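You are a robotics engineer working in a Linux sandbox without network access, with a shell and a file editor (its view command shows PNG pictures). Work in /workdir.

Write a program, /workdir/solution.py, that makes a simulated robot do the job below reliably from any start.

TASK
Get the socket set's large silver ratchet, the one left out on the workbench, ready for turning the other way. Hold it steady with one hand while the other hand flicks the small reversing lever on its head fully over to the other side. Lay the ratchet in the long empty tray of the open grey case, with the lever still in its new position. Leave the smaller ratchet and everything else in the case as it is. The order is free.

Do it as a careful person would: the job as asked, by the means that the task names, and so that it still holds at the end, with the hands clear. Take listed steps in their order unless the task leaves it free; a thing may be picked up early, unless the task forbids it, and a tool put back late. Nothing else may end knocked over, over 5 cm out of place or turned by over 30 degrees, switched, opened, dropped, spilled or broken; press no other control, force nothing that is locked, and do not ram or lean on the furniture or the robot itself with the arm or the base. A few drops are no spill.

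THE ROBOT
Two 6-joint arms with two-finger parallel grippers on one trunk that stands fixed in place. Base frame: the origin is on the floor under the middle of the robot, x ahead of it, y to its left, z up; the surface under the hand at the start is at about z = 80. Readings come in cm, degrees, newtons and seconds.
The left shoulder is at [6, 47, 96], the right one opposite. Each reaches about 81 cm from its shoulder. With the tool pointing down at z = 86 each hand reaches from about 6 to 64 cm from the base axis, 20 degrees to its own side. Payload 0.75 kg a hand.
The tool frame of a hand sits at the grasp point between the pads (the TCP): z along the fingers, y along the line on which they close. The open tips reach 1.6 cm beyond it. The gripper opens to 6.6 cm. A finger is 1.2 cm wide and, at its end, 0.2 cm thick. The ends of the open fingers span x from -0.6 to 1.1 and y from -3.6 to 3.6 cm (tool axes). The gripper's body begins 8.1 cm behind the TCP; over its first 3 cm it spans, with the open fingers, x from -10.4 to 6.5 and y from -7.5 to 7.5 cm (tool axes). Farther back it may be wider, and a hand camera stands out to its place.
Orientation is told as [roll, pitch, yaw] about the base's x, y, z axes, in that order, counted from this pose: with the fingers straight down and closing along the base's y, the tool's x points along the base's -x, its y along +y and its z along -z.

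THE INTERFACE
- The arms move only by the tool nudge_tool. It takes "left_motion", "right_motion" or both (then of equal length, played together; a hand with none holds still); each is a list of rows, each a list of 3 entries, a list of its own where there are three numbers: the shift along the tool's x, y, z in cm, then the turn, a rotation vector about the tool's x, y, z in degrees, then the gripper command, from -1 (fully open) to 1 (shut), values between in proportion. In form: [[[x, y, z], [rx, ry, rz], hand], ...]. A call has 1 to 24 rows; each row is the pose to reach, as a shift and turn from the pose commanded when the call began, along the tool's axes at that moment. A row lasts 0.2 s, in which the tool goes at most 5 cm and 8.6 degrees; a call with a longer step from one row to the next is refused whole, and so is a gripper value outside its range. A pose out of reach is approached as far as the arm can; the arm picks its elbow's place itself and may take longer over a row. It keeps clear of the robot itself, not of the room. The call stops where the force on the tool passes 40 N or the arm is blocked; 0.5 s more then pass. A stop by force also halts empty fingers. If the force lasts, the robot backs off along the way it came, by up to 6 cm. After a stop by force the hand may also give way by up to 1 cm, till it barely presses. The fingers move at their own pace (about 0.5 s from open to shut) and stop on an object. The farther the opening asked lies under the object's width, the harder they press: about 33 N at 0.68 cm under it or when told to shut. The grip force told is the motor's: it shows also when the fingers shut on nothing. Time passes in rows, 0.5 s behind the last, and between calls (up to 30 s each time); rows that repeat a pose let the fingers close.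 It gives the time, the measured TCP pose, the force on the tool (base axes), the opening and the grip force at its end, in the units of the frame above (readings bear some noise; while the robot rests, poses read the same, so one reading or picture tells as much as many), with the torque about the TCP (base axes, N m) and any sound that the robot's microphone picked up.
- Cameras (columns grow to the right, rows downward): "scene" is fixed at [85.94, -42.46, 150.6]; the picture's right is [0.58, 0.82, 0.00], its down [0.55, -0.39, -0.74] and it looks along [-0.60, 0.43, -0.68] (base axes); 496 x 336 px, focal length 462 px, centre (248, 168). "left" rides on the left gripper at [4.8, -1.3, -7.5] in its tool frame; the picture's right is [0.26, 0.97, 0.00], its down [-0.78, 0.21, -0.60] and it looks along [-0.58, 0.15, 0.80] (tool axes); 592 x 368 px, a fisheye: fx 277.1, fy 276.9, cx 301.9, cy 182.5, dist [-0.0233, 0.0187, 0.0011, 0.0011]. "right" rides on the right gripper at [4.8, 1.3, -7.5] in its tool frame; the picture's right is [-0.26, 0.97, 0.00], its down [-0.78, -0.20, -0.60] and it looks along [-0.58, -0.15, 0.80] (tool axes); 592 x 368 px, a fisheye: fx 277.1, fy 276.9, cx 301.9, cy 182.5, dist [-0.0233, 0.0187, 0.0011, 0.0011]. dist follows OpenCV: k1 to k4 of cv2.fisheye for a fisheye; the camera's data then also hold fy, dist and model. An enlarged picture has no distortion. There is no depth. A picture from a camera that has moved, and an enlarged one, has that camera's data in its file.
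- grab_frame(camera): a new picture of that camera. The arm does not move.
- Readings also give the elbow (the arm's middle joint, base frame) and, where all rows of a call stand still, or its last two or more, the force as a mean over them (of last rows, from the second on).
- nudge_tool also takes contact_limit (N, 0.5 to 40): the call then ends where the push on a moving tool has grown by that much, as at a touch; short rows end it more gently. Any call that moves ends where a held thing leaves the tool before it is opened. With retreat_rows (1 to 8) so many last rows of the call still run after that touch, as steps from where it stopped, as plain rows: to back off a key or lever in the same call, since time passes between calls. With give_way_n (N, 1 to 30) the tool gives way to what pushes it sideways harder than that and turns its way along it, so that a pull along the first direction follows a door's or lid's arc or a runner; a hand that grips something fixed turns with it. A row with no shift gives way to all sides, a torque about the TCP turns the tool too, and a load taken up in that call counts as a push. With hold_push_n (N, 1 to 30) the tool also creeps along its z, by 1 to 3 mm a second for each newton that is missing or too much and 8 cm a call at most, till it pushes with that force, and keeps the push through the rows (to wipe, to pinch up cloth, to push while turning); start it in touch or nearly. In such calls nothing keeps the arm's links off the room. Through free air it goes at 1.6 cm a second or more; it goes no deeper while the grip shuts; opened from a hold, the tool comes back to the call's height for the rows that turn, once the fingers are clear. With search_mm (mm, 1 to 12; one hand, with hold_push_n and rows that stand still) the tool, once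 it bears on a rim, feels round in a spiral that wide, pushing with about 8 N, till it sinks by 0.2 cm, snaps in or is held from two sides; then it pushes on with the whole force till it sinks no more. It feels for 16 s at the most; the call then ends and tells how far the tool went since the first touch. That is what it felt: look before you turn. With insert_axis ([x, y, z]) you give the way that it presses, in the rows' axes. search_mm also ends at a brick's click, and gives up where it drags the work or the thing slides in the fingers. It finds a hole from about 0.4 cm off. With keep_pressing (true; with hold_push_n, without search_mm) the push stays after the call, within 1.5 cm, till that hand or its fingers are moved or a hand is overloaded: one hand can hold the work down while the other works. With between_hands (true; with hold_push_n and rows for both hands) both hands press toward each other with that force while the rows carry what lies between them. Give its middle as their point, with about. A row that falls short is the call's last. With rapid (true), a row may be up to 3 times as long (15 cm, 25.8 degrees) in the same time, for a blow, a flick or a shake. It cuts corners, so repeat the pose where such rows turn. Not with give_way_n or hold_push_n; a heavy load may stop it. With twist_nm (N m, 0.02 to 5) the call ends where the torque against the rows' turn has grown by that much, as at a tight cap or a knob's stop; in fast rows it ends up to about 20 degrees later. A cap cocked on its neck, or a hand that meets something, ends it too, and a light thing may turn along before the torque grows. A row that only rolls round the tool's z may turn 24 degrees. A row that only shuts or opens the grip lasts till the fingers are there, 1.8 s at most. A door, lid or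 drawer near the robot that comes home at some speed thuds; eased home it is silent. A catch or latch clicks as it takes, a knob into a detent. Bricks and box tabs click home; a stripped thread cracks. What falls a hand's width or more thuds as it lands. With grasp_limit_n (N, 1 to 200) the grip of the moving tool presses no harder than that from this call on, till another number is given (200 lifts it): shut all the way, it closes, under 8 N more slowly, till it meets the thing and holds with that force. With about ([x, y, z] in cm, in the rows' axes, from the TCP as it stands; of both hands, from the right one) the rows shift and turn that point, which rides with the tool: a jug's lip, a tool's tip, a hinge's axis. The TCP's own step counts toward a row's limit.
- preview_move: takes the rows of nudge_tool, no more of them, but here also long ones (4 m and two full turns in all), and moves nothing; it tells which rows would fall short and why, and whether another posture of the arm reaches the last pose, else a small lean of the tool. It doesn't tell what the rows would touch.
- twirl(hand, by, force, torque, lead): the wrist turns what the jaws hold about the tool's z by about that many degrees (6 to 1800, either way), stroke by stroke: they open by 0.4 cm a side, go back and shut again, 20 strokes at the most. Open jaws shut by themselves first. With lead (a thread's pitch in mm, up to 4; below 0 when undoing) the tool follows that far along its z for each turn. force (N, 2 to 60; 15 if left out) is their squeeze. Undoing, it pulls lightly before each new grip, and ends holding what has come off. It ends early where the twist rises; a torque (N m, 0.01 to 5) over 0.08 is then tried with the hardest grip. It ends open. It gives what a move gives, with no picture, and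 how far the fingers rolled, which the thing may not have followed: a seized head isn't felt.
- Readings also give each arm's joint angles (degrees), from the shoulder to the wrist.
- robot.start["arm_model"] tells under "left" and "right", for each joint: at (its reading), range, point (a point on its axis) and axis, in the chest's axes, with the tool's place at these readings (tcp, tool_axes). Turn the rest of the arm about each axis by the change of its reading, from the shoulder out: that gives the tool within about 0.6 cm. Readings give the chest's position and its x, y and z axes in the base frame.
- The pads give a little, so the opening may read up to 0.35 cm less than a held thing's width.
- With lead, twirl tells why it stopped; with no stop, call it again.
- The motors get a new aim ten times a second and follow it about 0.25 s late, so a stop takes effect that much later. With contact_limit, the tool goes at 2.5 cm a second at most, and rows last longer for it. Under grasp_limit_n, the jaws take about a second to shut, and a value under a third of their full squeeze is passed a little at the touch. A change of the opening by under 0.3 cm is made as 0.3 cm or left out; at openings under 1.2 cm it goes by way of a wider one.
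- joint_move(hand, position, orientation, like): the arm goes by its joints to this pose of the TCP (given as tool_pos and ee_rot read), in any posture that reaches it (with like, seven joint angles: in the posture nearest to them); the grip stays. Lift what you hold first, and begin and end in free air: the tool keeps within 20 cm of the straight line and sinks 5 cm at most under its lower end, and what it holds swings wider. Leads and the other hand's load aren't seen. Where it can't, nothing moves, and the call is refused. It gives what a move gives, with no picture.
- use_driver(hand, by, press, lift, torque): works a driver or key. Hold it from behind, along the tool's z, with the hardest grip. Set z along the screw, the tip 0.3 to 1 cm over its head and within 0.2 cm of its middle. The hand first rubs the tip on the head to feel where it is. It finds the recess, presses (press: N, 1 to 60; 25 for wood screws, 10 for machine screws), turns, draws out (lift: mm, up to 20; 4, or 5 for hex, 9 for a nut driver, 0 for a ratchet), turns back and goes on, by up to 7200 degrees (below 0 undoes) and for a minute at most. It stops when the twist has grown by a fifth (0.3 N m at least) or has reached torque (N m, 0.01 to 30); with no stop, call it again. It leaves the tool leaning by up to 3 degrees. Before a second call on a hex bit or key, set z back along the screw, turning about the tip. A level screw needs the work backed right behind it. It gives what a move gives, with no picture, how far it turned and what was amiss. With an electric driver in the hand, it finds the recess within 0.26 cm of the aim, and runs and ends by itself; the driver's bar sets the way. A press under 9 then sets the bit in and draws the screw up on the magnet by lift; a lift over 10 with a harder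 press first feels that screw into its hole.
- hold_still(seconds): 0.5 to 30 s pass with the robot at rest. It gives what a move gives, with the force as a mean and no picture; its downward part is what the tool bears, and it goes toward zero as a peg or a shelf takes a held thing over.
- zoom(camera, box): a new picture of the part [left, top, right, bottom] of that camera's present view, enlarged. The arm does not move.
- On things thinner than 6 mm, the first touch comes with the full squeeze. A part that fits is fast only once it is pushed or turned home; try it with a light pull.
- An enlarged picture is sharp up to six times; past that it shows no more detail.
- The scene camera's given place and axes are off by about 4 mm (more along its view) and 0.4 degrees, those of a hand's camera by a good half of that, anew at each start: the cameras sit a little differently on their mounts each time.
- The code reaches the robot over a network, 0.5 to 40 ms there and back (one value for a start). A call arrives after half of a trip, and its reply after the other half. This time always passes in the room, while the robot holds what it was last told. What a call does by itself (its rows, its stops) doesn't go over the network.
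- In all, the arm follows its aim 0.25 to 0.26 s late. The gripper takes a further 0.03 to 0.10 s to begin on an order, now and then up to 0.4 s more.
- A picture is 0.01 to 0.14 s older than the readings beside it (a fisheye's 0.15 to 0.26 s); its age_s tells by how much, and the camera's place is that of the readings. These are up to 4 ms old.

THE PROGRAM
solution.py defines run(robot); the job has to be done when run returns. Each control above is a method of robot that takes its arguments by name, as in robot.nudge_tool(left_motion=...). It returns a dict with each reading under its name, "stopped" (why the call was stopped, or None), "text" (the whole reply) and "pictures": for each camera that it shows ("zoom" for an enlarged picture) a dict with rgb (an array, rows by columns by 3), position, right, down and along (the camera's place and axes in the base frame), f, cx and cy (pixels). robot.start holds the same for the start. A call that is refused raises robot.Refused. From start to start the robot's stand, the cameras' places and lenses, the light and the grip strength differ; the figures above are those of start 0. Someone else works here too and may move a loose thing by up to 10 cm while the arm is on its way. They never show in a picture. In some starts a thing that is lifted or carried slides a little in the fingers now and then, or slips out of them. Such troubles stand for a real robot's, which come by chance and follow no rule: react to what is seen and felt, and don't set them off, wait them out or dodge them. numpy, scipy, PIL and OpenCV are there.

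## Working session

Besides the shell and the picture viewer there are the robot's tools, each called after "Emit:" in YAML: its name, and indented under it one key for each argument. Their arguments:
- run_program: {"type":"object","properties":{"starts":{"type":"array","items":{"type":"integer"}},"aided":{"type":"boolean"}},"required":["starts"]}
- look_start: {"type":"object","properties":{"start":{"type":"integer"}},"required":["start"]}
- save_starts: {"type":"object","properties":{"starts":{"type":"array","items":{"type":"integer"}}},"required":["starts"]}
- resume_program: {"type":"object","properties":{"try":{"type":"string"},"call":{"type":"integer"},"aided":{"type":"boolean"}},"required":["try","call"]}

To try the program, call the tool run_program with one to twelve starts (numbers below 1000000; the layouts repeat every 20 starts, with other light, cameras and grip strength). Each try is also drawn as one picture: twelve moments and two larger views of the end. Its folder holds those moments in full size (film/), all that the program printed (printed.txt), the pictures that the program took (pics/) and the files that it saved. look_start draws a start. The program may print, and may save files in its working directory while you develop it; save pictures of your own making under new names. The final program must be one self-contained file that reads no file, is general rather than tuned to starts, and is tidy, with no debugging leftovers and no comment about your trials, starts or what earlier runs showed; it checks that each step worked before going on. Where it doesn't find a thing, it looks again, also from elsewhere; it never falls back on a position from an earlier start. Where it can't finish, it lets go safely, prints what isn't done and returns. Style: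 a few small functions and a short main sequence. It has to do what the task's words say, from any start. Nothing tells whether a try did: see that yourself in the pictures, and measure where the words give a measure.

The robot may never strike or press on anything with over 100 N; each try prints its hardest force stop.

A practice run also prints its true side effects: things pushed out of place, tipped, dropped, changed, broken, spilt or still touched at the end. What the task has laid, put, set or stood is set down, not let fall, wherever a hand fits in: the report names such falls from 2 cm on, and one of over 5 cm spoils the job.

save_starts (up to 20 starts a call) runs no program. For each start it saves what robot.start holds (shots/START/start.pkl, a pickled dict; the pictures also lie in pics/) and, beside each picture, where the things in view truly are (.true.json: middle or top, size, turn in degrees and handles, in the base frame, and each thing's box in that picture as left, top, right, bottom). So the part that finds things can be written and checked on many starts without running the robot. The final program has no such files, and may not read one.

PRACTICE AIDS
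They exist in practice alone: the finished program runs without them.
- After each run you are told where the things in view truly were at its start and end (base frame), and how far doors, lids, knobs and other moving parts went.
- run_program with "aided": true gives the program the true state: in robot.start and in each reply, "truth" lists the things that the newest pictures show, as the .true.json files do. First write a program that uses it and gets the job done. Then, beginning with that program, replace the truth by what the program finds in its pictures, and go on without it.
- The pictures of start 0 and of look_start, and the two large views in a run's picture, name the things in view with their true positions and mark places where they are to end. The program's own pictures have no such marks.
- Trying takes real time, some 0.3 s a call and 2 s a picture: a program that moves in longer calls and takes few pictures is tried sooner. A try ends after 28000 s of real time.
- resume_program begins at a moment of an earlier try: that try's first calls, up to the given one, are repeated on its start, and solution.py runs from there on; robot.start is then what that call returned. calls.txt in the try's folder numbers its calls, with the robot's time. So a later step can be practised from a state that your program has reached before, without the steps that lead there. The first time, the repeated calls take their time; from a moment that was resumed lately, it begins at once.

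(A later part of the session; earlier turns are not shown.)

```bash
cd /workdir; ls; ls dev; ls runs; wc -l dev/main.py dev/dbg.py; cat dev/main.py
```

```text
dev
pics
runs
shots
solution.py
start0
summ.py
a1.py
a2.py
a3.py
a4.py
a5.py
arm.py
dbg.py
e1.py
e2.py
e3.py
e5.py
kin.py
lib0.py
main.py
mont.py
rect.py
show.py
t1.py
va.py
vis.py
002_start0
003_start15
003_start2
004_start4
006_start2
007_start2
  521 dev/main.py
   91 dev/dbg.py
  612 total
"""Reverse the large ratchet and lay it in the long tray of the socket set's case.

One hand holds the ratchet by its neck on the bench. The other sets a fingertip beside the reversing lever and
sweeps it over by closing its gripper. Things are found by matching their outlines to the edges in the pictures.
Lengths are in cm, angles in degrees.
"""
import cv2
import numpy as np
from scipy.spatial.transform import Rotation

X, Y, Z = np.eye(3)
BENCH = 80.0

# The ratchet's frame: origin at the lever's pivot, x toward the handle, z out of the head's top.
HALF_WIDTHS = [(-2.15, 1.73), (-0.9, 1.66), (0.3, 1.52), (0.85, 1.29), (1.65, 0.88), (2.45, 0.59), (3.2, 0.51),
               (5.0, 0.51), (7.0, 0.51), (8.2, 0.76), (15.7, 0.76)]
MIDDLE = np.array([6.3, 0.0, -0.7])
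NECK = np.array([6.6, 0.0, -0.7])
MIDDLE_HEIGHT, SLOPE = 1.3, 3.3  # as it lies on its square drive and its handle's end
LEVER_THROW = 24

# The tray's frame: origin in the middle of its opening, x along it to the right, y toward the case's hinge.
RIM_HEIGHT, TRAY_DEPTH, CASE_FRONT, CASE_SIDE = 3.9, 3.1, -10.7, 25.5

# The hands.
OPEN = 6.6
PAD = np.array([0.15, 0.0, 0.75])  # where the neck lies between the fingers
HOLD_LEAN, FLICK_LEAN = 30, 22  # away from each other, so that both hands fit
WRIST_LENGTH, EASY_REACH, FULL_REACH = 20.0, 58.3, 59.7


class Trouble(Exception):
    """A step did not work."""


def require(condition, trouble):
    if not condition:
        raise Trouble(trouble)


# ---------------------------------------------------------------- geometry

def turn(axis, degrees):
    return Rotation.from_rotvec(np.multiply(axis, degrees), degrees=True).as_matrix()


def rotation_vector(matrix):
    return Rotation.from_matrix(matrix).as_rotvec(degrees=True)


class Frame:
    """A place and its axes; `@` takes points or frames from inside it to the outside."""

    def __init__(self, pos, axes=np.eye(3)):
        self.pos, self.axes = np.array(pos, float), axes
        self.yaw = np.degrees(np.arctan2(axes[1, 0], axes[0, 0]))

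    def __matmul__(self, other):
        if isinstance(other, Frame):
            return Frame(self @ other.pos, self.axes @ other.axes)
        return self.pos + np.asarray(other) @ self.axes.T

    def __add__(self, shift):
        return Frame(self.pos + shift, self.axes)

    def inverse(self):
        return Frame(-self.pos @ self.axes, self.axes.T)

    def at_height(self, z):
        return self + (z - self.pos[2]) * Z


def lying(middle, yaw):
    """The frame of a ratchet that lies lever up."""
    return Frame(middle, turn(Z, yaw) @ turn(Y, SLOPE)) @ Frame(-MIDDLE)


def hand_at(point, tool_point, yaw, lean, roll=0):
    """The pose that has `tool_point` at `point`, with the wrist leaning toward `yaw` and rolled about that line."""
    return Frame(point, turn(Z, yaw) @ turn(X, roll) @ turn(Y, lean + 180)) @ Frame(-tool_point)


# ---------------------------------------------------------------- outlines

def arc(x, radius, z, first=0, last=360):
    angles = np.radians(np.linspace(first, last, 25))
    return np.c_[x + radius * np.cos(angles), radius * np.sin(angles), np.full(25, z)]


def box(x0, x1, y0, y1):
    return [(x0, y0, 0), (x1, y0, 0), (x1, y1, 0), (x0, y1, 0), (x0, y0, 0)]


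def mirrored(line):
    return [np.array(line), np.array(line) * [1, -1, 1]]


def finger_lines(width):
    tip = [(0.92, 0.9, 0.1), (0.65, 0.17, 1.6), (0.65, 0, 1.6), (-0.35, 0, 1.6), (-0.54, 0, 0.1)]
    return mirrored(tip + Y * width / 2)


FLANK = np.array([(x, y, np.interp(x, [0.5, 3.0], [-0.4, -0.7])) for x, y in HALF_WIDTHS])
NOSE = [arc(-2.15, 1.73, -0.4, 90, 270), arc(-2.15, 0.57, 0.05)]
RATCHET = mirrored(FLANK) + NOSE + [arc(15.7, 0.76, -0.7, -90, 90)]
HEAD = mirrored(FLANK[:8]) + NOSE + [arc(0, 0.5, 0, 70, 290)]
AROUND_RATCHET = mirrored([(-4.8, 0, 0), (-3.9, 2.3, 0), (0.5, 2.5, 0), (3.5, 1.5, 0), (17.4, 1.6, 0), (17.4, 0, 0)])
CASE = [box(-19, 19, -5, 5), box(-4.5, 4.5, -8.5, -5.9), [(-23, CASE_FRONT, 0), (23, CASE_FRONT, 0)],
        *([(side, 5, 0), (side, -8.5, 0)] for side in (-CASE_SIDE, CASE_SIDE))]
PLAIN_IN_CASE = [box(-15, -11, -1, 2), box(10, 14, -1, 2), [(-22, -9.6, 0), (22, -9.6, 0)]]


def dotted(lines, spacing):
    """Evenly spaced points on polylines, and the lines' directions there."""
    points, tangents = [], []
    for line in map(np.asarray, lines):
        steps = np.diff(line, axis=0)
        ends = np.r_[0, np.cumsum(np.linalg.norm(steps, axis=1))]
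        at = np.arange(spacing / 2, ends[-1], spacing)
        k = np.searchsorted(ends, at) - 1
        tangents.append(steps[k] / np.diff(ends)[k, None])
        points.append(line[k] + tangents[-1] * (at - ends[k])[:, None])
    return np.vstack(points), np.vstack(tangents)


# ---------------------------------------------------------------- seeing

def project(pic, points):
    """The pixels of points; NaN where the picture does not show them."""
    rays = (points - pic["position"]) @ np.array([pic["right"], pic["down"], pic["along"]]).T
    aside = np.hypot(rays[..., 0], rays[..., 1]) + 1e-9
    angle = np.arctan2(aside, rays[..., 2])
    radius = angle * np.polyval([*pic["dist"][::-1], 1], angle**2) if pic.get("model") == "fisheye" else np.tan(angle)
    pixels = rays[..., :2] * (radius / aside)[..., None] * [pic["f"], pic.get("fy", pic["f"])] + [pic["cx"], pic["cy"]]
    shown = (angle < 1.0) & (pixels > 1).all(-1) & (pixels < np.array(pic["rgb"].shape[1::-1]) - 1).all(-1)
    return np.where(shown[..., None], pixels, np.nan)


def colours(pic, grid):
    """Log brightness, blueness and greenness at a grid of points."""
    r, g, b = cv2.split(np.log(cv2.GaussianBlur(pic["rgb"].astype(np.float32), (0, 0), 0.8) + 30))
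    pixels = project(pic, grid).astype(np.float32) - 0.5
    values = cv2.remap(cv2.merge([(r + g + b) / 3, 2 * (b - r), 2 * g - r - b]), np.nan_to_num(pixels), None, 1)
    return np.where(np.isnan(pixels[..., :1]), np.float32("nan"), values)


def edges(image):
    """Cosine and sine of twice the edges' direction, and their strength, all limited to 1."""
    gx, gy = (np.nan_to_num(cv2.Sobel(image, cv2.CV_32F, *order, scale=0.125)) for order in ((1, 0), (0, 1)))
    xx, yy, xy = (gx * gx).sum(2), (gy * gy).sum(2), (gx * gy).sum(2)
    return [cv2.GaussianBlur(part / (xx + yy + 0.04**2), (0, 0), 0.8) for part in (yy - xx, -2 * xy, xx + yy)]


def search(pic, lines, plain, centre, span, yaws, cell, allowed=lambda places: True):
    """Score, place and yaw of the level pose with the most edges on `lines` and the fewest on `plain`."""
    (points, tangents), (blanks, _) = dotted(lines, cell / 2), dotted(plain, cell / 2)
    margin = int(np.linalg.norm(np.vstack([points, blanks]), axis=1).max() / cell) + 2
    ticks = cell * np.arange(-int(span / cell) - margin, int(span / cell) + margin + 1)
    grid = centre + ticks[None, :, None] * X + ticks[:, None, None] * Y
    size, inner = (cv2.getOptimalDFTSize(len(ticks)),) * 2, (slice(margin, len(ticks) - margin),) * 2
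    spectra = [np.fft.rfft2(part, size) for part in edges(colours(pic, grid))]
    mask, found = allowed(grid[inner]), []
    for yaw in yaws:
        twice = 2 * (np.arctan2(tangents[:, 1], tangents[:, 0]) + np.radians(yaw))
        total = 0
        for spectrum, dots, weight in zip(spectra, (points, points, blanks), (np.cos(twice), np.sin(twice), -0.6)):
            kernel = np.zeros(size, np.float32)
            columns, rows, _ = np.rint(turn(Z, yaw) @ dots.T / cell).astype(int)
            np.add.at(kernel, (rows, columns), weight / len(dots))
            total = total + spectrum * np.fft.rfft2(kernel).conj()
        scores = np.fft.irfft2(total, size)[inner] * mask
        found.append((scores.max(), grid[inner].reshape(-1, 3)[scores.argmax()], yaw))
    return max(found, key=lambda match: match[0])


def fit(pic, lines, guess, doubt, first, last):
    """Pull an outline onto the edges within `first`, in the end `last` cm of it.

    `doubt` is how far the guess may be off along and about its own axes. Gives the frame and the share of the
    outline in view that lies on an edge.
    """
    points, tangents = dotted(lines, last / 2)
    offsets, prior, change, frame = np.linspace(-1, 1, 41), np.diag(np.power(doubt, -2.0)), np.zeros(6), guess
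    for width in np.geomspace(first, last, 10):
        dots = frame @ points
        normals = np.cross(tangents @ frame.axes.T, dots - pic["position"])
        normals /= np.linalg.norm(normals, axis=1, keepdims=True)
        profiles = colours(pic, dots[:, None] + normals[:, None] * width * offsets[:, None])
        slopes = np.nan_to_num((np.gradient(profiles, width * offsets, axis=1) ** 2).sum(2))
        votes = (slopes / (slopes + (0.15 / last) ** 2)) ** 2 * np.exp(-2 * offsets**2)
        misses = width * (votes @ offsets) / (votes.sum(1) + 1e-6)
        effects = np.c_[normals @ guess.axes, np.radians(np.cross(points, normals @ frame.axes))]
        weighted = effects.T * votes.max(1) * 25 / last**2 / len(points)
        change += np.linalg.solve(weighted @ effects + prior, weighted @ misses - prior @ change)
        frame = guess @ Frame(change[:3], turn(change[3:], 1))
    shown = ~np.isnan(profiles).any((1, 2))
    return frame, np.mean(votes.max(1)[shown] > 0.1) if shown.mean() > 0.3 else 0.0


def search_ratchet(pic, centre, span, yaws, cell, allowed=lambda places: True):
    lines, plain = ([line - MIDDLE for line in group] for group in (RATCHET, AROUND_RATCHET))
    score, middle, yaw = search(pic, lines, plain, centre, span, yaws, cell, allowed)
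    return lying(middle, yaw), score


def lever_angle(pic, ratchet):
    """The direction from the pivot along which the lever's two long edges show best."""
    bar = np.linspace(0.55, 1.1, 12)[:, None, None] * X + np.linspace(-0.22, 0.22, 23)[None, :, None] * Y + 0.2 * Z
    angles = np.arange(-32, 33, 2)
    strips = colours(pic, np.vstack([ratchet @ (bar @ turn(Z, angle).T) for angle in angles]))[..., 0]
    steps = np.abs(np.diff(strips.reshape(len(angles), *bar.shape[:2]).mean(1)))
    contrast = np.sqrt(steps[:, :9].sum(1) * steps[:, -9:].sum(1))
    require(contrast.max() > 0.02, "the lever cannot be made out")
    return angles[contrast.argmax()]


# ---------------------------------------------------------------- moving

class Arm:
    """One arm. Its joints rest short of their command by a friction lag, which is learned and commanded on top."""

    JOINTS = [0, 1, 3, 4, 5, 6]
    USUAL_LAG = np.array([0.15, 0.8, 0.5, 0.15, 0.35, 0.2])

    def __init__(self, robot, side):
        self.robot, self.side, self.sign = robot, side, 1 if side == "left" else -1
        model, chest = robot.start["arm_model"][side], np.array(robot.start["chest position"])
        self.home, self.hinges = np.array(model["at"])[self.JOINTS], np.array(model["axis"])[self.JOINTS]
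        self.pivots = np.array(model["point"])[self.JOINTS] + chest
        self.home_tool = Frame(model["tcp"] + chest, Rotation.from_matrix(np.array(model["tool_axes"]).T).as_matrix())
        self.read(robot.start)
        self.command, self.opening = self.joints, OPEN
        self.lag_down, self.lag_up = -self.USUAL_LAG, self.USUAL_LAG

    def read(self, reply):
        axes = Rotation.from_euler("xyz", reply[self.side + "_ee_rot"], degrees=True).as_matrix() @ turn(Y, 180)
        self.tool, self.width = Frame(reply[self.side + "_tool_pos"], axes), reply[self.side + "_gripper_width"]
        self.joints = self.solve(self.tool, np.array(reply[self.side + "_joint angles"])[self.JOINTS])

    def forward(self, joints):
        """The tool's frame at these joint angles, and its motion for a degree of each joint."""
        link, pivots, hinges = Frame([0, 0, 0]), [], []
        for pivot, hinge, angle in zip(self.pivots, self.hinges, joints - self.home):
            pivots.append(link @ pivot)
            hinges.append(link.axes @ hinge)
            link = link @ Frame(pivot, turn(hinge, angle)) @ Frame(-pivot)
        tool = link @ self.home_tool
        return tool, np.c_[np.radians(np.cross(hinges, tool.pos - pivots)), hinges].T

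    def solve(self, goal, joints):
        for _ in range(25):
            tool, jacobian = self.forward(joints)
            miss = np.r_[goal.pos - tool.pos, rotation_vector(goal.axes @ tool.axes.T)]
            if np.abs(miss).max() < 1e-3:
                break
            step = np.linalg.solve(jacobian.T @ jacobian + 1e-5 * np.eye(6), jacobian.T @ miss)
            joints = joints + step * 10 / max(10, np.abs(step).max())
        return joints

    def reach(self, goal):
        return np.linalg.norm(goal @ (-WRIST_LENGTH * Z) - self.pivots[1])

    def reachable(self, goal):
        """The goal, with the tool leaning outward as far as the arm's length calls for."""
        for _ in range(60):
            if self.reach(goal) <= FULL_REACH:
                return goal
            axis = np.cross(goal.axes @ Z, goal.pos - self.pivots[1])
            goal = Frame(goal.pos, turn(axis / np.linalg.norm(axis), 0.5) @ goal.axes)
        raise Trouble(f"the {self.side} arm does not reach far enough")

    def send(self, commands, **options):
        origin, rows = self.forward(self.command)[0].inverse(), []
        for command in commands:
            row = origin @ self.forward(command)[0]
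            rows.append([row.pos.tolist(), rotation_vector(row.axes).tolist(), 1 - 2 * self.opening / OPEN])
        reply = self.robot.nudge_tool(**{self.side + "_motion": rows}, **options)
        self.read(reply)
        self.command = self.joints if reply["stopped"] else commands[-1]
        return reply

    def move(self, goal, step=2.0):
        """Go straight to the goal, by `step` a row at most."""
        goal, start, joints = self.reachable(goal), self.tool, self.joints
        swing = rotation_vector(goal.axes @ start.axes.T)
        count = int(max(np.linalg.norm(goal.pos - start.pos) / step, np.linalg.norm(swing) / 5)) + 1
        before, lag, commands = joints, self.command - joints, []
        for share in np.arange(1, min(count, 23) + 1) / count:
            ahead = self.solve(Frame(start.pos + share * (goal.pos - start.pos), turn(swing, share) @ start.axes), joints)
            rate, joints = ahead - joints, ahead
            lag = np.where(rate * count > 0.12, np.maximum(lag, 0.8 * self.lag_up), lag)
            lag = np.where(rate * count < -0.12, np.minimum(lag, 0.8 * self.lag_down), lag)
            commands.append(joints + lag)
        reply = self.send(commands + commands[-1:])
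        require(not reply["stopped"], reply["stopped"])
        moved = (self.joints - before) * np.sign(rate) > 0.3
        lag = np.clip(self.command - self.joints, -2 * self.USUAL_LAG, 2 * self.USUAL_LAG)
        self.lag_up = np.where(moved & (rate > 0), lag, self.lag_up)
        self.lag_down = np.where(moved & (rate < 0), lag, self.lag_down)
        if count > 23:
            self.move(goal, step)

    def touch_down(self, lowest, step=0.15):
        """Sink in small steps; True once the hand falls behind them because it bears on something."""
        behind = 0.0
        while behind < 0.22 and self.tool.pos[2] > lowest:
            height = self.tool.pos[2]
            self.move(self.tool + -step * Z)
            behind = max(0.0, behind + 0.7 * step - (height - self.tool.pos[2]))
        return behind >= 0.22

    def relax(self):
        """Stop pushing: put each joint's command in the middle of its friction band."""
        self.send([self.joints + (self.lag_up + self.lag_down) / 2] * 2)

    def fingers(self, opening):
        self.opening = opening
        return self.send([self.command] * 3)

    def rise(self, z):
        if self.tool.pos[2] < z:
            self.move(self.tool.at_height(z), 1.0)

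    def park(self):
        self.move(hand_at([26, 26 * self.sign, BENCH + 20], 0 * Z, 90 * self.sign, 15))

    def picture(self, around=None, radius=110):
        """A picture from the hand's camera, enlarged around a point if one is given."""
        if around is None:
            return self.robot.grab_frame(camera=self.side)["pictures"][self.side]
        lens = self.robot.start["pictures"][self.side]
        centre = project(lens, self.home_tool @ (self.tool.inverse() @ around))
        require(np.isfinite(centre).all(), "the ratchet is out of the camera's view")
        centre = np.clip(centre, radius, np.array(lens["rgb"].shape[1::-1]) - radius)
        corners = [int(value) for value in (*(centre - radius), *(centre + radius))]
        return self.robot.zoom(camera=self.side, box=corners)["pictures"]["zoom"]


# ---------------------------------------------------------------- the job's steps

def scene_picture(robot):
    return robot.grab_frame(camera="scene")["pictures"]["scene"]


def find_tray(pic):
    score, place, yaw = search(pic, CASE, PLAIN_IN_CASE, [55, 0, BENCH + RIM_HEIGHT], 35, range(-150, -29, 2), 0.3)
    require(score > 0.3, "the case's tray is not in view")
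    return Frame(place, turn(Z, yaw))


def find_ratchet(pic, tray):
    def outside_case(places):
        x, y, _ = np.moveaxis(tray.inverse() @ places, -1, 0)
        return (y < CASE_FRONT - 1) | (np.abs(x) > CASE_SIDE + 1)

    ratchet, score = search_ratchet(pic, [45, 0, BENCH + MIDDLE_HEIGHT], 40, range(-180, 180, 4), 0.25, outside_case)
    require(score > 0.22, "the ratchet is not in view")
    return ratchet


def see_ratchet(arm, ratchet, span, swing):
    """The ratchet's frame from a new picture of the hand's camera."""
    pic = arm.picture()
    ratchet, score = search_ratchet(pic, ratchet @ MIDDLE, span, ratchet.yaw + np.arange(-swing, swing + 1, 3), 0.12)
    ratchet, share = fit(pic, RATCHET, ratchet, [0.5, 0.5, 0.4, 0.5, 2, 3], 0.6, 0.15)
    require(score > 0.25 and share > 0.65, "the ratchet is not where it was seen")
    return ratchet


def holding(ratchet, roll):
    return hand_at(ratchet @ NECK, PAD, ratchet.yaw, HOLD_LEAN, roll)


def in_tray(tray, shift):
    return lying(tray @ [shift, 0, MIDDLE_HEIGHT - TRAY_DEPTH], tray.yaw - 4)


def plan_laying(arm, tray):
    """The least roll of the hand and shift along the tray with which the arm reaches over the rim."""
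    for roll, shift in ((0, 0), (0, 3), (5, 3), (10, 4), (14, 5), (17, 5.5), (20, 6)):
        if arm.reach(holding(in_tray(tray, shift), roll) + 5 * Z) < EASY_REACH:
            break
    return roll, shift


def grasp(arm, ratchet, roll):
    arm.fingers(OPEN)
    arm.move(holding(ratchet @ Frame(-3 * X), roll) + 14 * Z)
    ratchet = see_ratchet(arm, ratchet, 12, 45)
    for height in (8, 3):
        arm.move(holding(ratchet, roll) + height * Z)
        ratchet = see_ratchet(arm, ratchet, 2, 6)
    arm.fingers(3.0)
    goal = holding(ratchet, roll)
    arm.move(goal + 0.8 * Z, 0.6)
    require(arm.touch_down(goal.pos[2] - 0.9), "the fingers did not reach the bench")
    arm.fingers(0)
    arm.relax()
    return see_held(arm, ratchet)


def see_held(arm, ratchet):
    require(0.6 < arm.width < 1.7, "the ratchet is not in the hand")
    return see_ratchet(arm, ratchet, 2.5, 6)


def carry(arm, goal, clearance):
    """Lift the held ratchet, and take the hand over to above `goal`."""
    arm.rise(goal.pos[2] + clearance)
    arm.move(goal + clearance * Z, 1.2)
    require(arm.width > 0.6, "the ratchet slipped out of the hand")


def set_down(arm, goal):
    arm.move(goal + 1.0 * Z, 0.6)
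    require(arm.touch_down(goal.pos[2] - 1.2), "the ratchet did not come to rest")
    arm.relax()


def flicking(ratchet, spot, fingertip):
    return hand_at(ratchet @ spot, fingertip, ratchet.yaw + 180, FLICK_LEAN)


def bring_within_reach(holder, flicker, ratchet, tray, roll):
    """Set the held ratchet down, without letting go, where the other hand has reach and room for the lever."""
    x, y, _ = tray.inverse() @ (ratchet @ MIDDLE)
    for shift in range(0, 40, 2):
        goal = lying(tray @ [x - shift, min(y, CASE_FRONT - 10), MIDDLE_HEIGHT - RIM_HEIGHT], tray.yaw + 10)
        if flicker.reach(flicking(goal, 7 * Z, 0 * Z)) < EASY_REACH - 2:
            break
    if np.linalg.norm(goal.pos - ratchet.pos) < 3 and abs(goal.yaw - ratchet.yaw) < 12:
        return ratchet
    held = holder.tool.inverse() @ ratchet
    carry(holder, holding(goal, roll), 1.5)
    set_down(holder, holding(goal, roll))
    return see_held(holder, holder.tool @ held)


def see_head(arm, ratchet, first=0.5):
    pic = arm.picture(arm.tool @ (2.5 * Z), 130)
    ratchet, share = fit(pic, HEAD, ratchet, [0.5, 0.5, 0.4, 0.5, 2, 3], first, 0.15)
    require(share > 0.65, "the ratchet's head cannot be made out")
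    return ratchet, pic


def see_fingertip(arm, pic, side):
    """The low corner of one fingertip in the tool's frame, as the hand's camera sees it."""
    fingers, share = fit(pic, finger_lines(arm.width), arm.tool, [0.4, 0.4, 0.4, 0.1, 0.1, 0.1], 0.6, 0.1)
    require(share > 0.65, "the fingertips cannot be made out")
    return arm.tool.inverse() @ (fingers @ [-0.35, -side * arm.width / 2, 1.6])


def look_at_lever(arm, ratchet):
    arm.fingers(5.4)
    arm.move(flicking(ratchet, 5 * Z, 1.6 * Z))
    ratchet, pic = see_head(arm, ratchet, 1.0)
    return ratchet, pic, lever_angle(pic, ratchet)


def sweep_lever(arm, ratchet, fingertip, side):
    """Set a fingertip on the head at the lever's `side`, and close the gripper until the lever clicks over."""
    spot = np.array([0.8, 0.9 * side, 0])
    for height in (3.0, 1.3, 0.4):
        arm.move(flicking(ratchet, spot, fingertip) + height * Z, 0.6)
        ratchet, _ = see_head(arm, ratchet)
    arm.touch_down(flicking(ratchet, spot, fingertip).pos[2] - 0.2)
    ratchet, _ = see_head(arm, ratchet)
    miss = ratchet.inverse() @ (arm.tool @ fingertip) - spot
    if np.abs(miss).max() < 0.45:
        start, clicked = arm.width, False
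        for opening in np.arange(start - 1.0, 0.5, -0.4):
            clicked |= "click" in str(arm.fingers(opening).get("heard"))
            if clicked and start - opening > 2.4:
                break
        arm.fingers(arm.width + 0.8)
    arm.rise(arm.tool.pos[2] + 3)
    return ratchet


def flick(arm, ratchet):
    ratchet, pic, angle = look_at_lever(arm, ratchet)
    side = np.sign(angle)
    for _ in range(4):
        ratchet = sweep_lever(arm, ratchet, see_fingertip(arm, pic, side), side)
        ratchet, pic, angle = look_at_lever(arm, ratchet)
        if -side * angle >= LEVER_THROW - 6:
            arm.park()
            return ratchet
    raise Trouble("the lever did not go over")


def lay_in_tray(arm, ratchet, tray, roll, shift):
    carry(arm, holding(in_tray(tray, shift), roll), TRAY_DEPTH + 1.8)
    pic = arm.picture()
    scene_picture(arm.robot)
    set_down(arm, holding(in_tray(tray, shift), roll))
    scene_picture(arm.robot)
    arm.picture()
    arm.fingers(2.0)
    arm.rise(arm.tool.pos[2] + 6)
    arm.fingers(OPEN)
    ratchet = in_tray(tray, shift)
    arm.move(holding(ratchet @ Frame(-4 * X), roll) + 10 * Z)
    ratchet = see_ratchet(arm, ratchet, 3, 9)
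    pic = arm.picture(ratchet.pos, 70)
    ratchet, share = fit(pic, HEAD, ratchet, [0.5, 0.5, 0.4, 0.5, 2, 3], 0.4, 0.15)
    print("lever", lever_angle(pic, ratchet))
    arm.park()


def run(robot):
    holder, flicker = Arm(robot, "right"), Arm(robot, "left")
    flicker.park()
    holder.park()
    pic = scene_picture(robot)
    tray = find_tray(pic)
    roll, shift = plan_laying(holder, tray)
    ratchet = grasp(holder, find_ratchet(pic, tray), roll)
    ratchet = bring_within_reach(holder, flicker, ratchet, tray, roll)
    ratchet = flick(flicker, ratchet)
    lay_in_tray(holder, ratchet, tray, roll, shift)
```

```bash
cd /workdir; cat dev/dbg.py; ls runs/007_start2 runs/007_start2/pics; cat dev/show.py dev/mont.py dev/rect.py dev/t1.py dev/a2.py
```

```text
import pickle as _pickle
np.set_printoptions(precision=2, suppress=True, linewidth=200)
_notes = []


def _note(*a):
    _notes.append(f"{len(_log):3d} " + " ".join(str(x) for x in a))


class _Logged:
    def __init__(self, robot):
        self._robot, self.start, self.Refused, self.seen = robot, robot.start, robot.Refused, {}

    def __getattr__(self, name):
        def call(**kw):
            r = getattr(self._robot, name)(**kw)
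            keep = dict(r); keep["args"] = kw
            _log.append((f"{len(_log)}{kw.get('camera', '')}" + ("z" if name == "zoom" else ""), keep))
            for t in r.get("truth") or []:
                s = None
                if t["name"] == "large ratchet": s = f"TRUE ratchet {t['centre']} {t['yaw']} {t['tilt']} {t['foot_top_z']}"
                if t["name"] == "large ratchet reversing lever": s = f"TRUE lever {t['pivot']} {t['axis']} {t['now']}"
                if s and self.seen.get(t["name"]) != s and name != "nudge_tool":
                    self.seen[t["name"]] = s; _note(s)
            extra = [(k, v) for k, v in r.items() if k in ("heard",) or "reach" in k or "clear" in k or "short" in k]
            if r["stopped"] or extra: _note("!!", r["stopped"], extra)
            return r
        return call


def _fmt(v):
    if isinstance(v, Frame): return f"<{v.pos} yaw {v.yaw:.1f} n {v.axes[:2, 2]}>"
    if isinstance(v, tuple): return " ".join(_fmt(x) for x in v)
    if isinstance(v, dict): return ""
    if isinstance(v, (float, np.floating)): return f"{v:.2f}"
    return str(v)


def _wrap(name):
    f = globals()[name]
    def g(*a, **k):
        try:
            r = f(*a, **k)
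        except Trouble as e:
            _note(name, "TROUBLE", e); raise
        extra = ""
        if name == "see_head" and "tip" in _state: extra = f"tip at {r[0].inverse() @ (a[0].tool @ _state['tip'])}"
        if name == "see_fingertip": _state["tip"] = r
        if name == "fit": _log.append((f"fit", {"fit": (a[1], r[0].pos, r[0].axes), "of": next(t for t, x in _log[::-1] if any(p is a[0] for p in x.get("pictures", {}).values()))})); _fits.append(_log.pop())
        _note(name, _fmt(r) if name != "see_head" else "", extra)
        return r
    globals()[name] = g


_state, _log, _fits = {}, [], []
for _n in "fit search_ratchet find_tray plan_laying lever_angle see_head see_fingertip grasp bring_within_reach flick".split():
    if _n in globals(): _wrap(_n)
_move, _fingers, _touch = Arm.move, Arm.fingers, Arm.touch_down


def _m(self, goal, *a, **k):
    _move(self, goal, *a, **k)
    _note("   ", self.side, "at", self.tool.pos, "miss", self.tool.pos - goal.pos, "lag", self.command - self.joints, "F", _log[-1][1][self.side + "_wrist_force"], "w", self.width)


def _f(self, w):
    r = _fingers(self, w)
    _note("   ", self.side, "fingers", round(w, 2), self.width, r[self.side + "_gripper_force"], self.tool.pos, r[self.side + "_wrist_force"])
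    return r


def _t(self, *a, **k):
    r = _touch(self, *a, **k)
    _note("touch", self.side, r, self.tool.pos, "lowest", _fmt(a[0]))
    return r


Arm.move, Arm.fingers, Arm.touch_down = _m, _f, _t
_run = run


def run(robot):
    _log.append(("start", robot.start))
    try:
        _run(_Logged(robot))
    finally:
        _pickle.dump(_log, open("log.pkl", "wb"))
        _pickle.dump(_fits, open("fits.pkl", "wb"))
        open("notes.txt", "w").write("\n".join(_notes) + "\n")
runs/007_start2:
calls.txt
film
film.png
fits.pkl
log.pkl
notes.txt
pics
printed.txt
solution.py

runs/007_start2/pics:
000_left.json
000_left.png
000_right.json
000_right.png
000_scene.json
000_scene.png
004_scene.json
004_scene.png
008_right.json
008_right.png
010_right.json
010_right.png
012_right.json
012_right.png
024_right.json
024_right.png
028_zoom.json
028_zoom.png
030_zoom.json
030_zoom.png
032_zoom.json
032_zoom.png
034_zoom.json
034_zoom.png
039_zoom.json
039_zoom.png
057_zoom.json
057_zoom.png
063_right.json
063_right.png
064_scene.json
064_scene.png
081_scene.json
081_scene.png
082_right.json
082_right.png
088_right.json
088_right.png
089_zoom.json
089_zoom.png
import sys,pickle
sys.path.insert(0,'/workdir/dev')
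from mont import mont
def pics(run):
    out=[];last=None
    for tag,r in pickle.load(open(f'/workdir/runs/{run}/log.pkl','rb')):
        if 'left_tool_pos' in r: last=r
        for c,p in r.get('pictures',{}).items(): out.append((tag,p,last))
    return out
if __name__=='__main__':
    run=sys.argv[1]; cols=int(sys.argv[2]); w=int(sys.argv[3]); sel=sys.argv[4:]
    P=[(t,p) for ru in run.split(',') for t,p,r in pics(ru) if not sel or any(t.startswith(s) for s in sel)]
    mont([p['rgb'] for t,p in P],cols,w,labels=[t for t,p in P],rgb=True)
import sys,cv2,numpy as np
def mont(ims,cols,w=None,out='/workdir/pics/m.png',labels=None,rgb=False):
    ims=[cv2.imread(i) if isinstance(i,str) else (i[...,::-1] if rgb and i.ndim==3 else i) for i in ims]
    ims=[cv2.cvtColor(i,cv2.COLOR_GRAY2BGR) if i.ndim==2 else i for i in ims]
    if w: ims=[cv2.resize(i,(w,int(i.shape[0]*w/i.shape[1])),interpolation=cv2.INTER_AREA if i.shape[1]>w else cv2.INTER_CUBIC) for i in ims]
    H=max(i.shape[0] for i in ims);W=max(i.shape[1] for i in ims)
    rows=-(-len(ims)//cols)
    M=np.zeros((rows*H,cols*W,3),np.uint8)
    for k,i in enumerate(ims):
        M[k//cols*H:k//cols*H+i.shape[0],k%cols*W:k%cols*W+i.shape[1]]=i
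        if labels: cv2.putText(M,str(labels[k]),(k%cols*W+4,k//cols*H+14),0,0.45,(0,255,0),1)
    cv2.imwrite(out,M)
if __name__=='__main__':
    mont(sys.argv[3:],int(sys.argv[1]),int(sys.argv[2]),labels=[s.split('/')[-1][:-4] for s in sys.argv[3:]])
import sys; sys.path.insert(0,'/workdir/dev')
from lib0 import *
from show import pics
from mont import mont
def rect(p,o,eu,ev,ur,vr,res):
    us=np.arange(ur[0],ur[1],res); vs=np.arange(vr[0],vr[1],res)
    U,V=np.meshgrid(us,vs)
    P=o+U[...,None]*eu+V[...,None]*ev
    uv=project(p,P.reshape(-1,3)).reshape(*U.shape,2).astype(np.float32)-0.5
    return cv2.remap(p['rgb'],uv[...,0],uv[...,1],cv2.INTER_CUBIC)
def grid(im,ur,vr,res,step=1):
    im=im.copy()
    for u in np.arange(np.ceil(ur[0]),ur[1],step):
        for v in np.arange(np.ceil(vr[0]),vr[1],step):
            cv2.circle(im,(int(round((u-ur[0])/res)),int(round((v-vr[0])/res))),2 if (u==0 and v==0) else 1,(255,0,0) if (u==0 or v==0) else (0,255,0),-1)
    return im
if __name__=='__main__':
    a=np.radians(-80); t=np.radians(3.3)
    eu=np.array([np.cos(a)*np.cos(t),np.sin(a)*np.cos(t),-np.sin(t)]); ev=np.array([np.sin(a),-np.cos(a),0])
    ims=[];L=[]
    for run,o in (('003_start2',[38.4,1.7,82.4]),('003_start15',[38.4,-3.3,82.4])):
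        for tag,p,r in pics(run):
            if tag in('scene_r','right14','right7','right3','left8','leftz4'):
                ims.append(grid(rect(p,np.array(o),eu,ev,(-6,18),(-3,3),0.03),(-6,18),(-3,3),0.03)); L.append(run+tag)
    ims=[ims[i//2+6*(i%2)] for i in range(12)];L=[L[i//2+6*(i%2)] for i in range(12)]
    mont(ims,2,labels=L,rgb=True)
import pickle,numpy as np
from main import *
from a2 import tr
import main
np.set_printoptions(precision=2,suppress=True,linewidth=200)
o=[]
for s in range(40):
    p=pickle.load(open(f'/workdir/shots/{s}/start.pkl','rb'))['pictures']['scene']
    T=tr(s)
    tray=find_tray(p)
    sr=main.search_ratchet; sc=[]
    def spy(*a):
        r=sr(*a); 
        far=sr(*a[:5],lambda P:a[5](P)&(np.linalg.norm(P-r[0]@MIDDLE,axis=-1)>12)); sc.extend([r[1],far[1]]); return r
    main.search_ratchet=spy
    try: r=find_ratchet(p,tray); e=np.linalg.norm((r.pos-T['large ratchet reversing lever']['pivot'])[:2])
    except Trouble: e=-1
    main.search_ratchet=sr
    o.append('%d: %.2f/%.2f e%.1f'%(s,*sc,e))
print(' | '.join(o))
from rect import *
import json
def tr(s):
    d={}
    for c in ['scene','left','right']:
        for t in json.load(open(f'/workdir/shots/{s}/pics/000_{c}.true.json'))['things']: d.setdefault(t['name'],t)
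    return d
if __name__=='__main__':
    ims=[]
    for s in [0,1,2,3,5,10,13,14,15,16,17,18]:
        p=pickle.load(open(f'/workdir/shots/{s}/start.pkl','rb'))['pictures']['scene']
        o=np.array(tr(s)['case parts tray']['top']);o[2]=83.9
        ims.append(grid(rect(p,o,np.array([0,1.,0]),np.array([1.,0,0]),(-30,30),(-15,15),0.1),(-30,30),(-15,15),0.1,5))
    mont(ims,3,rgb=True)
```

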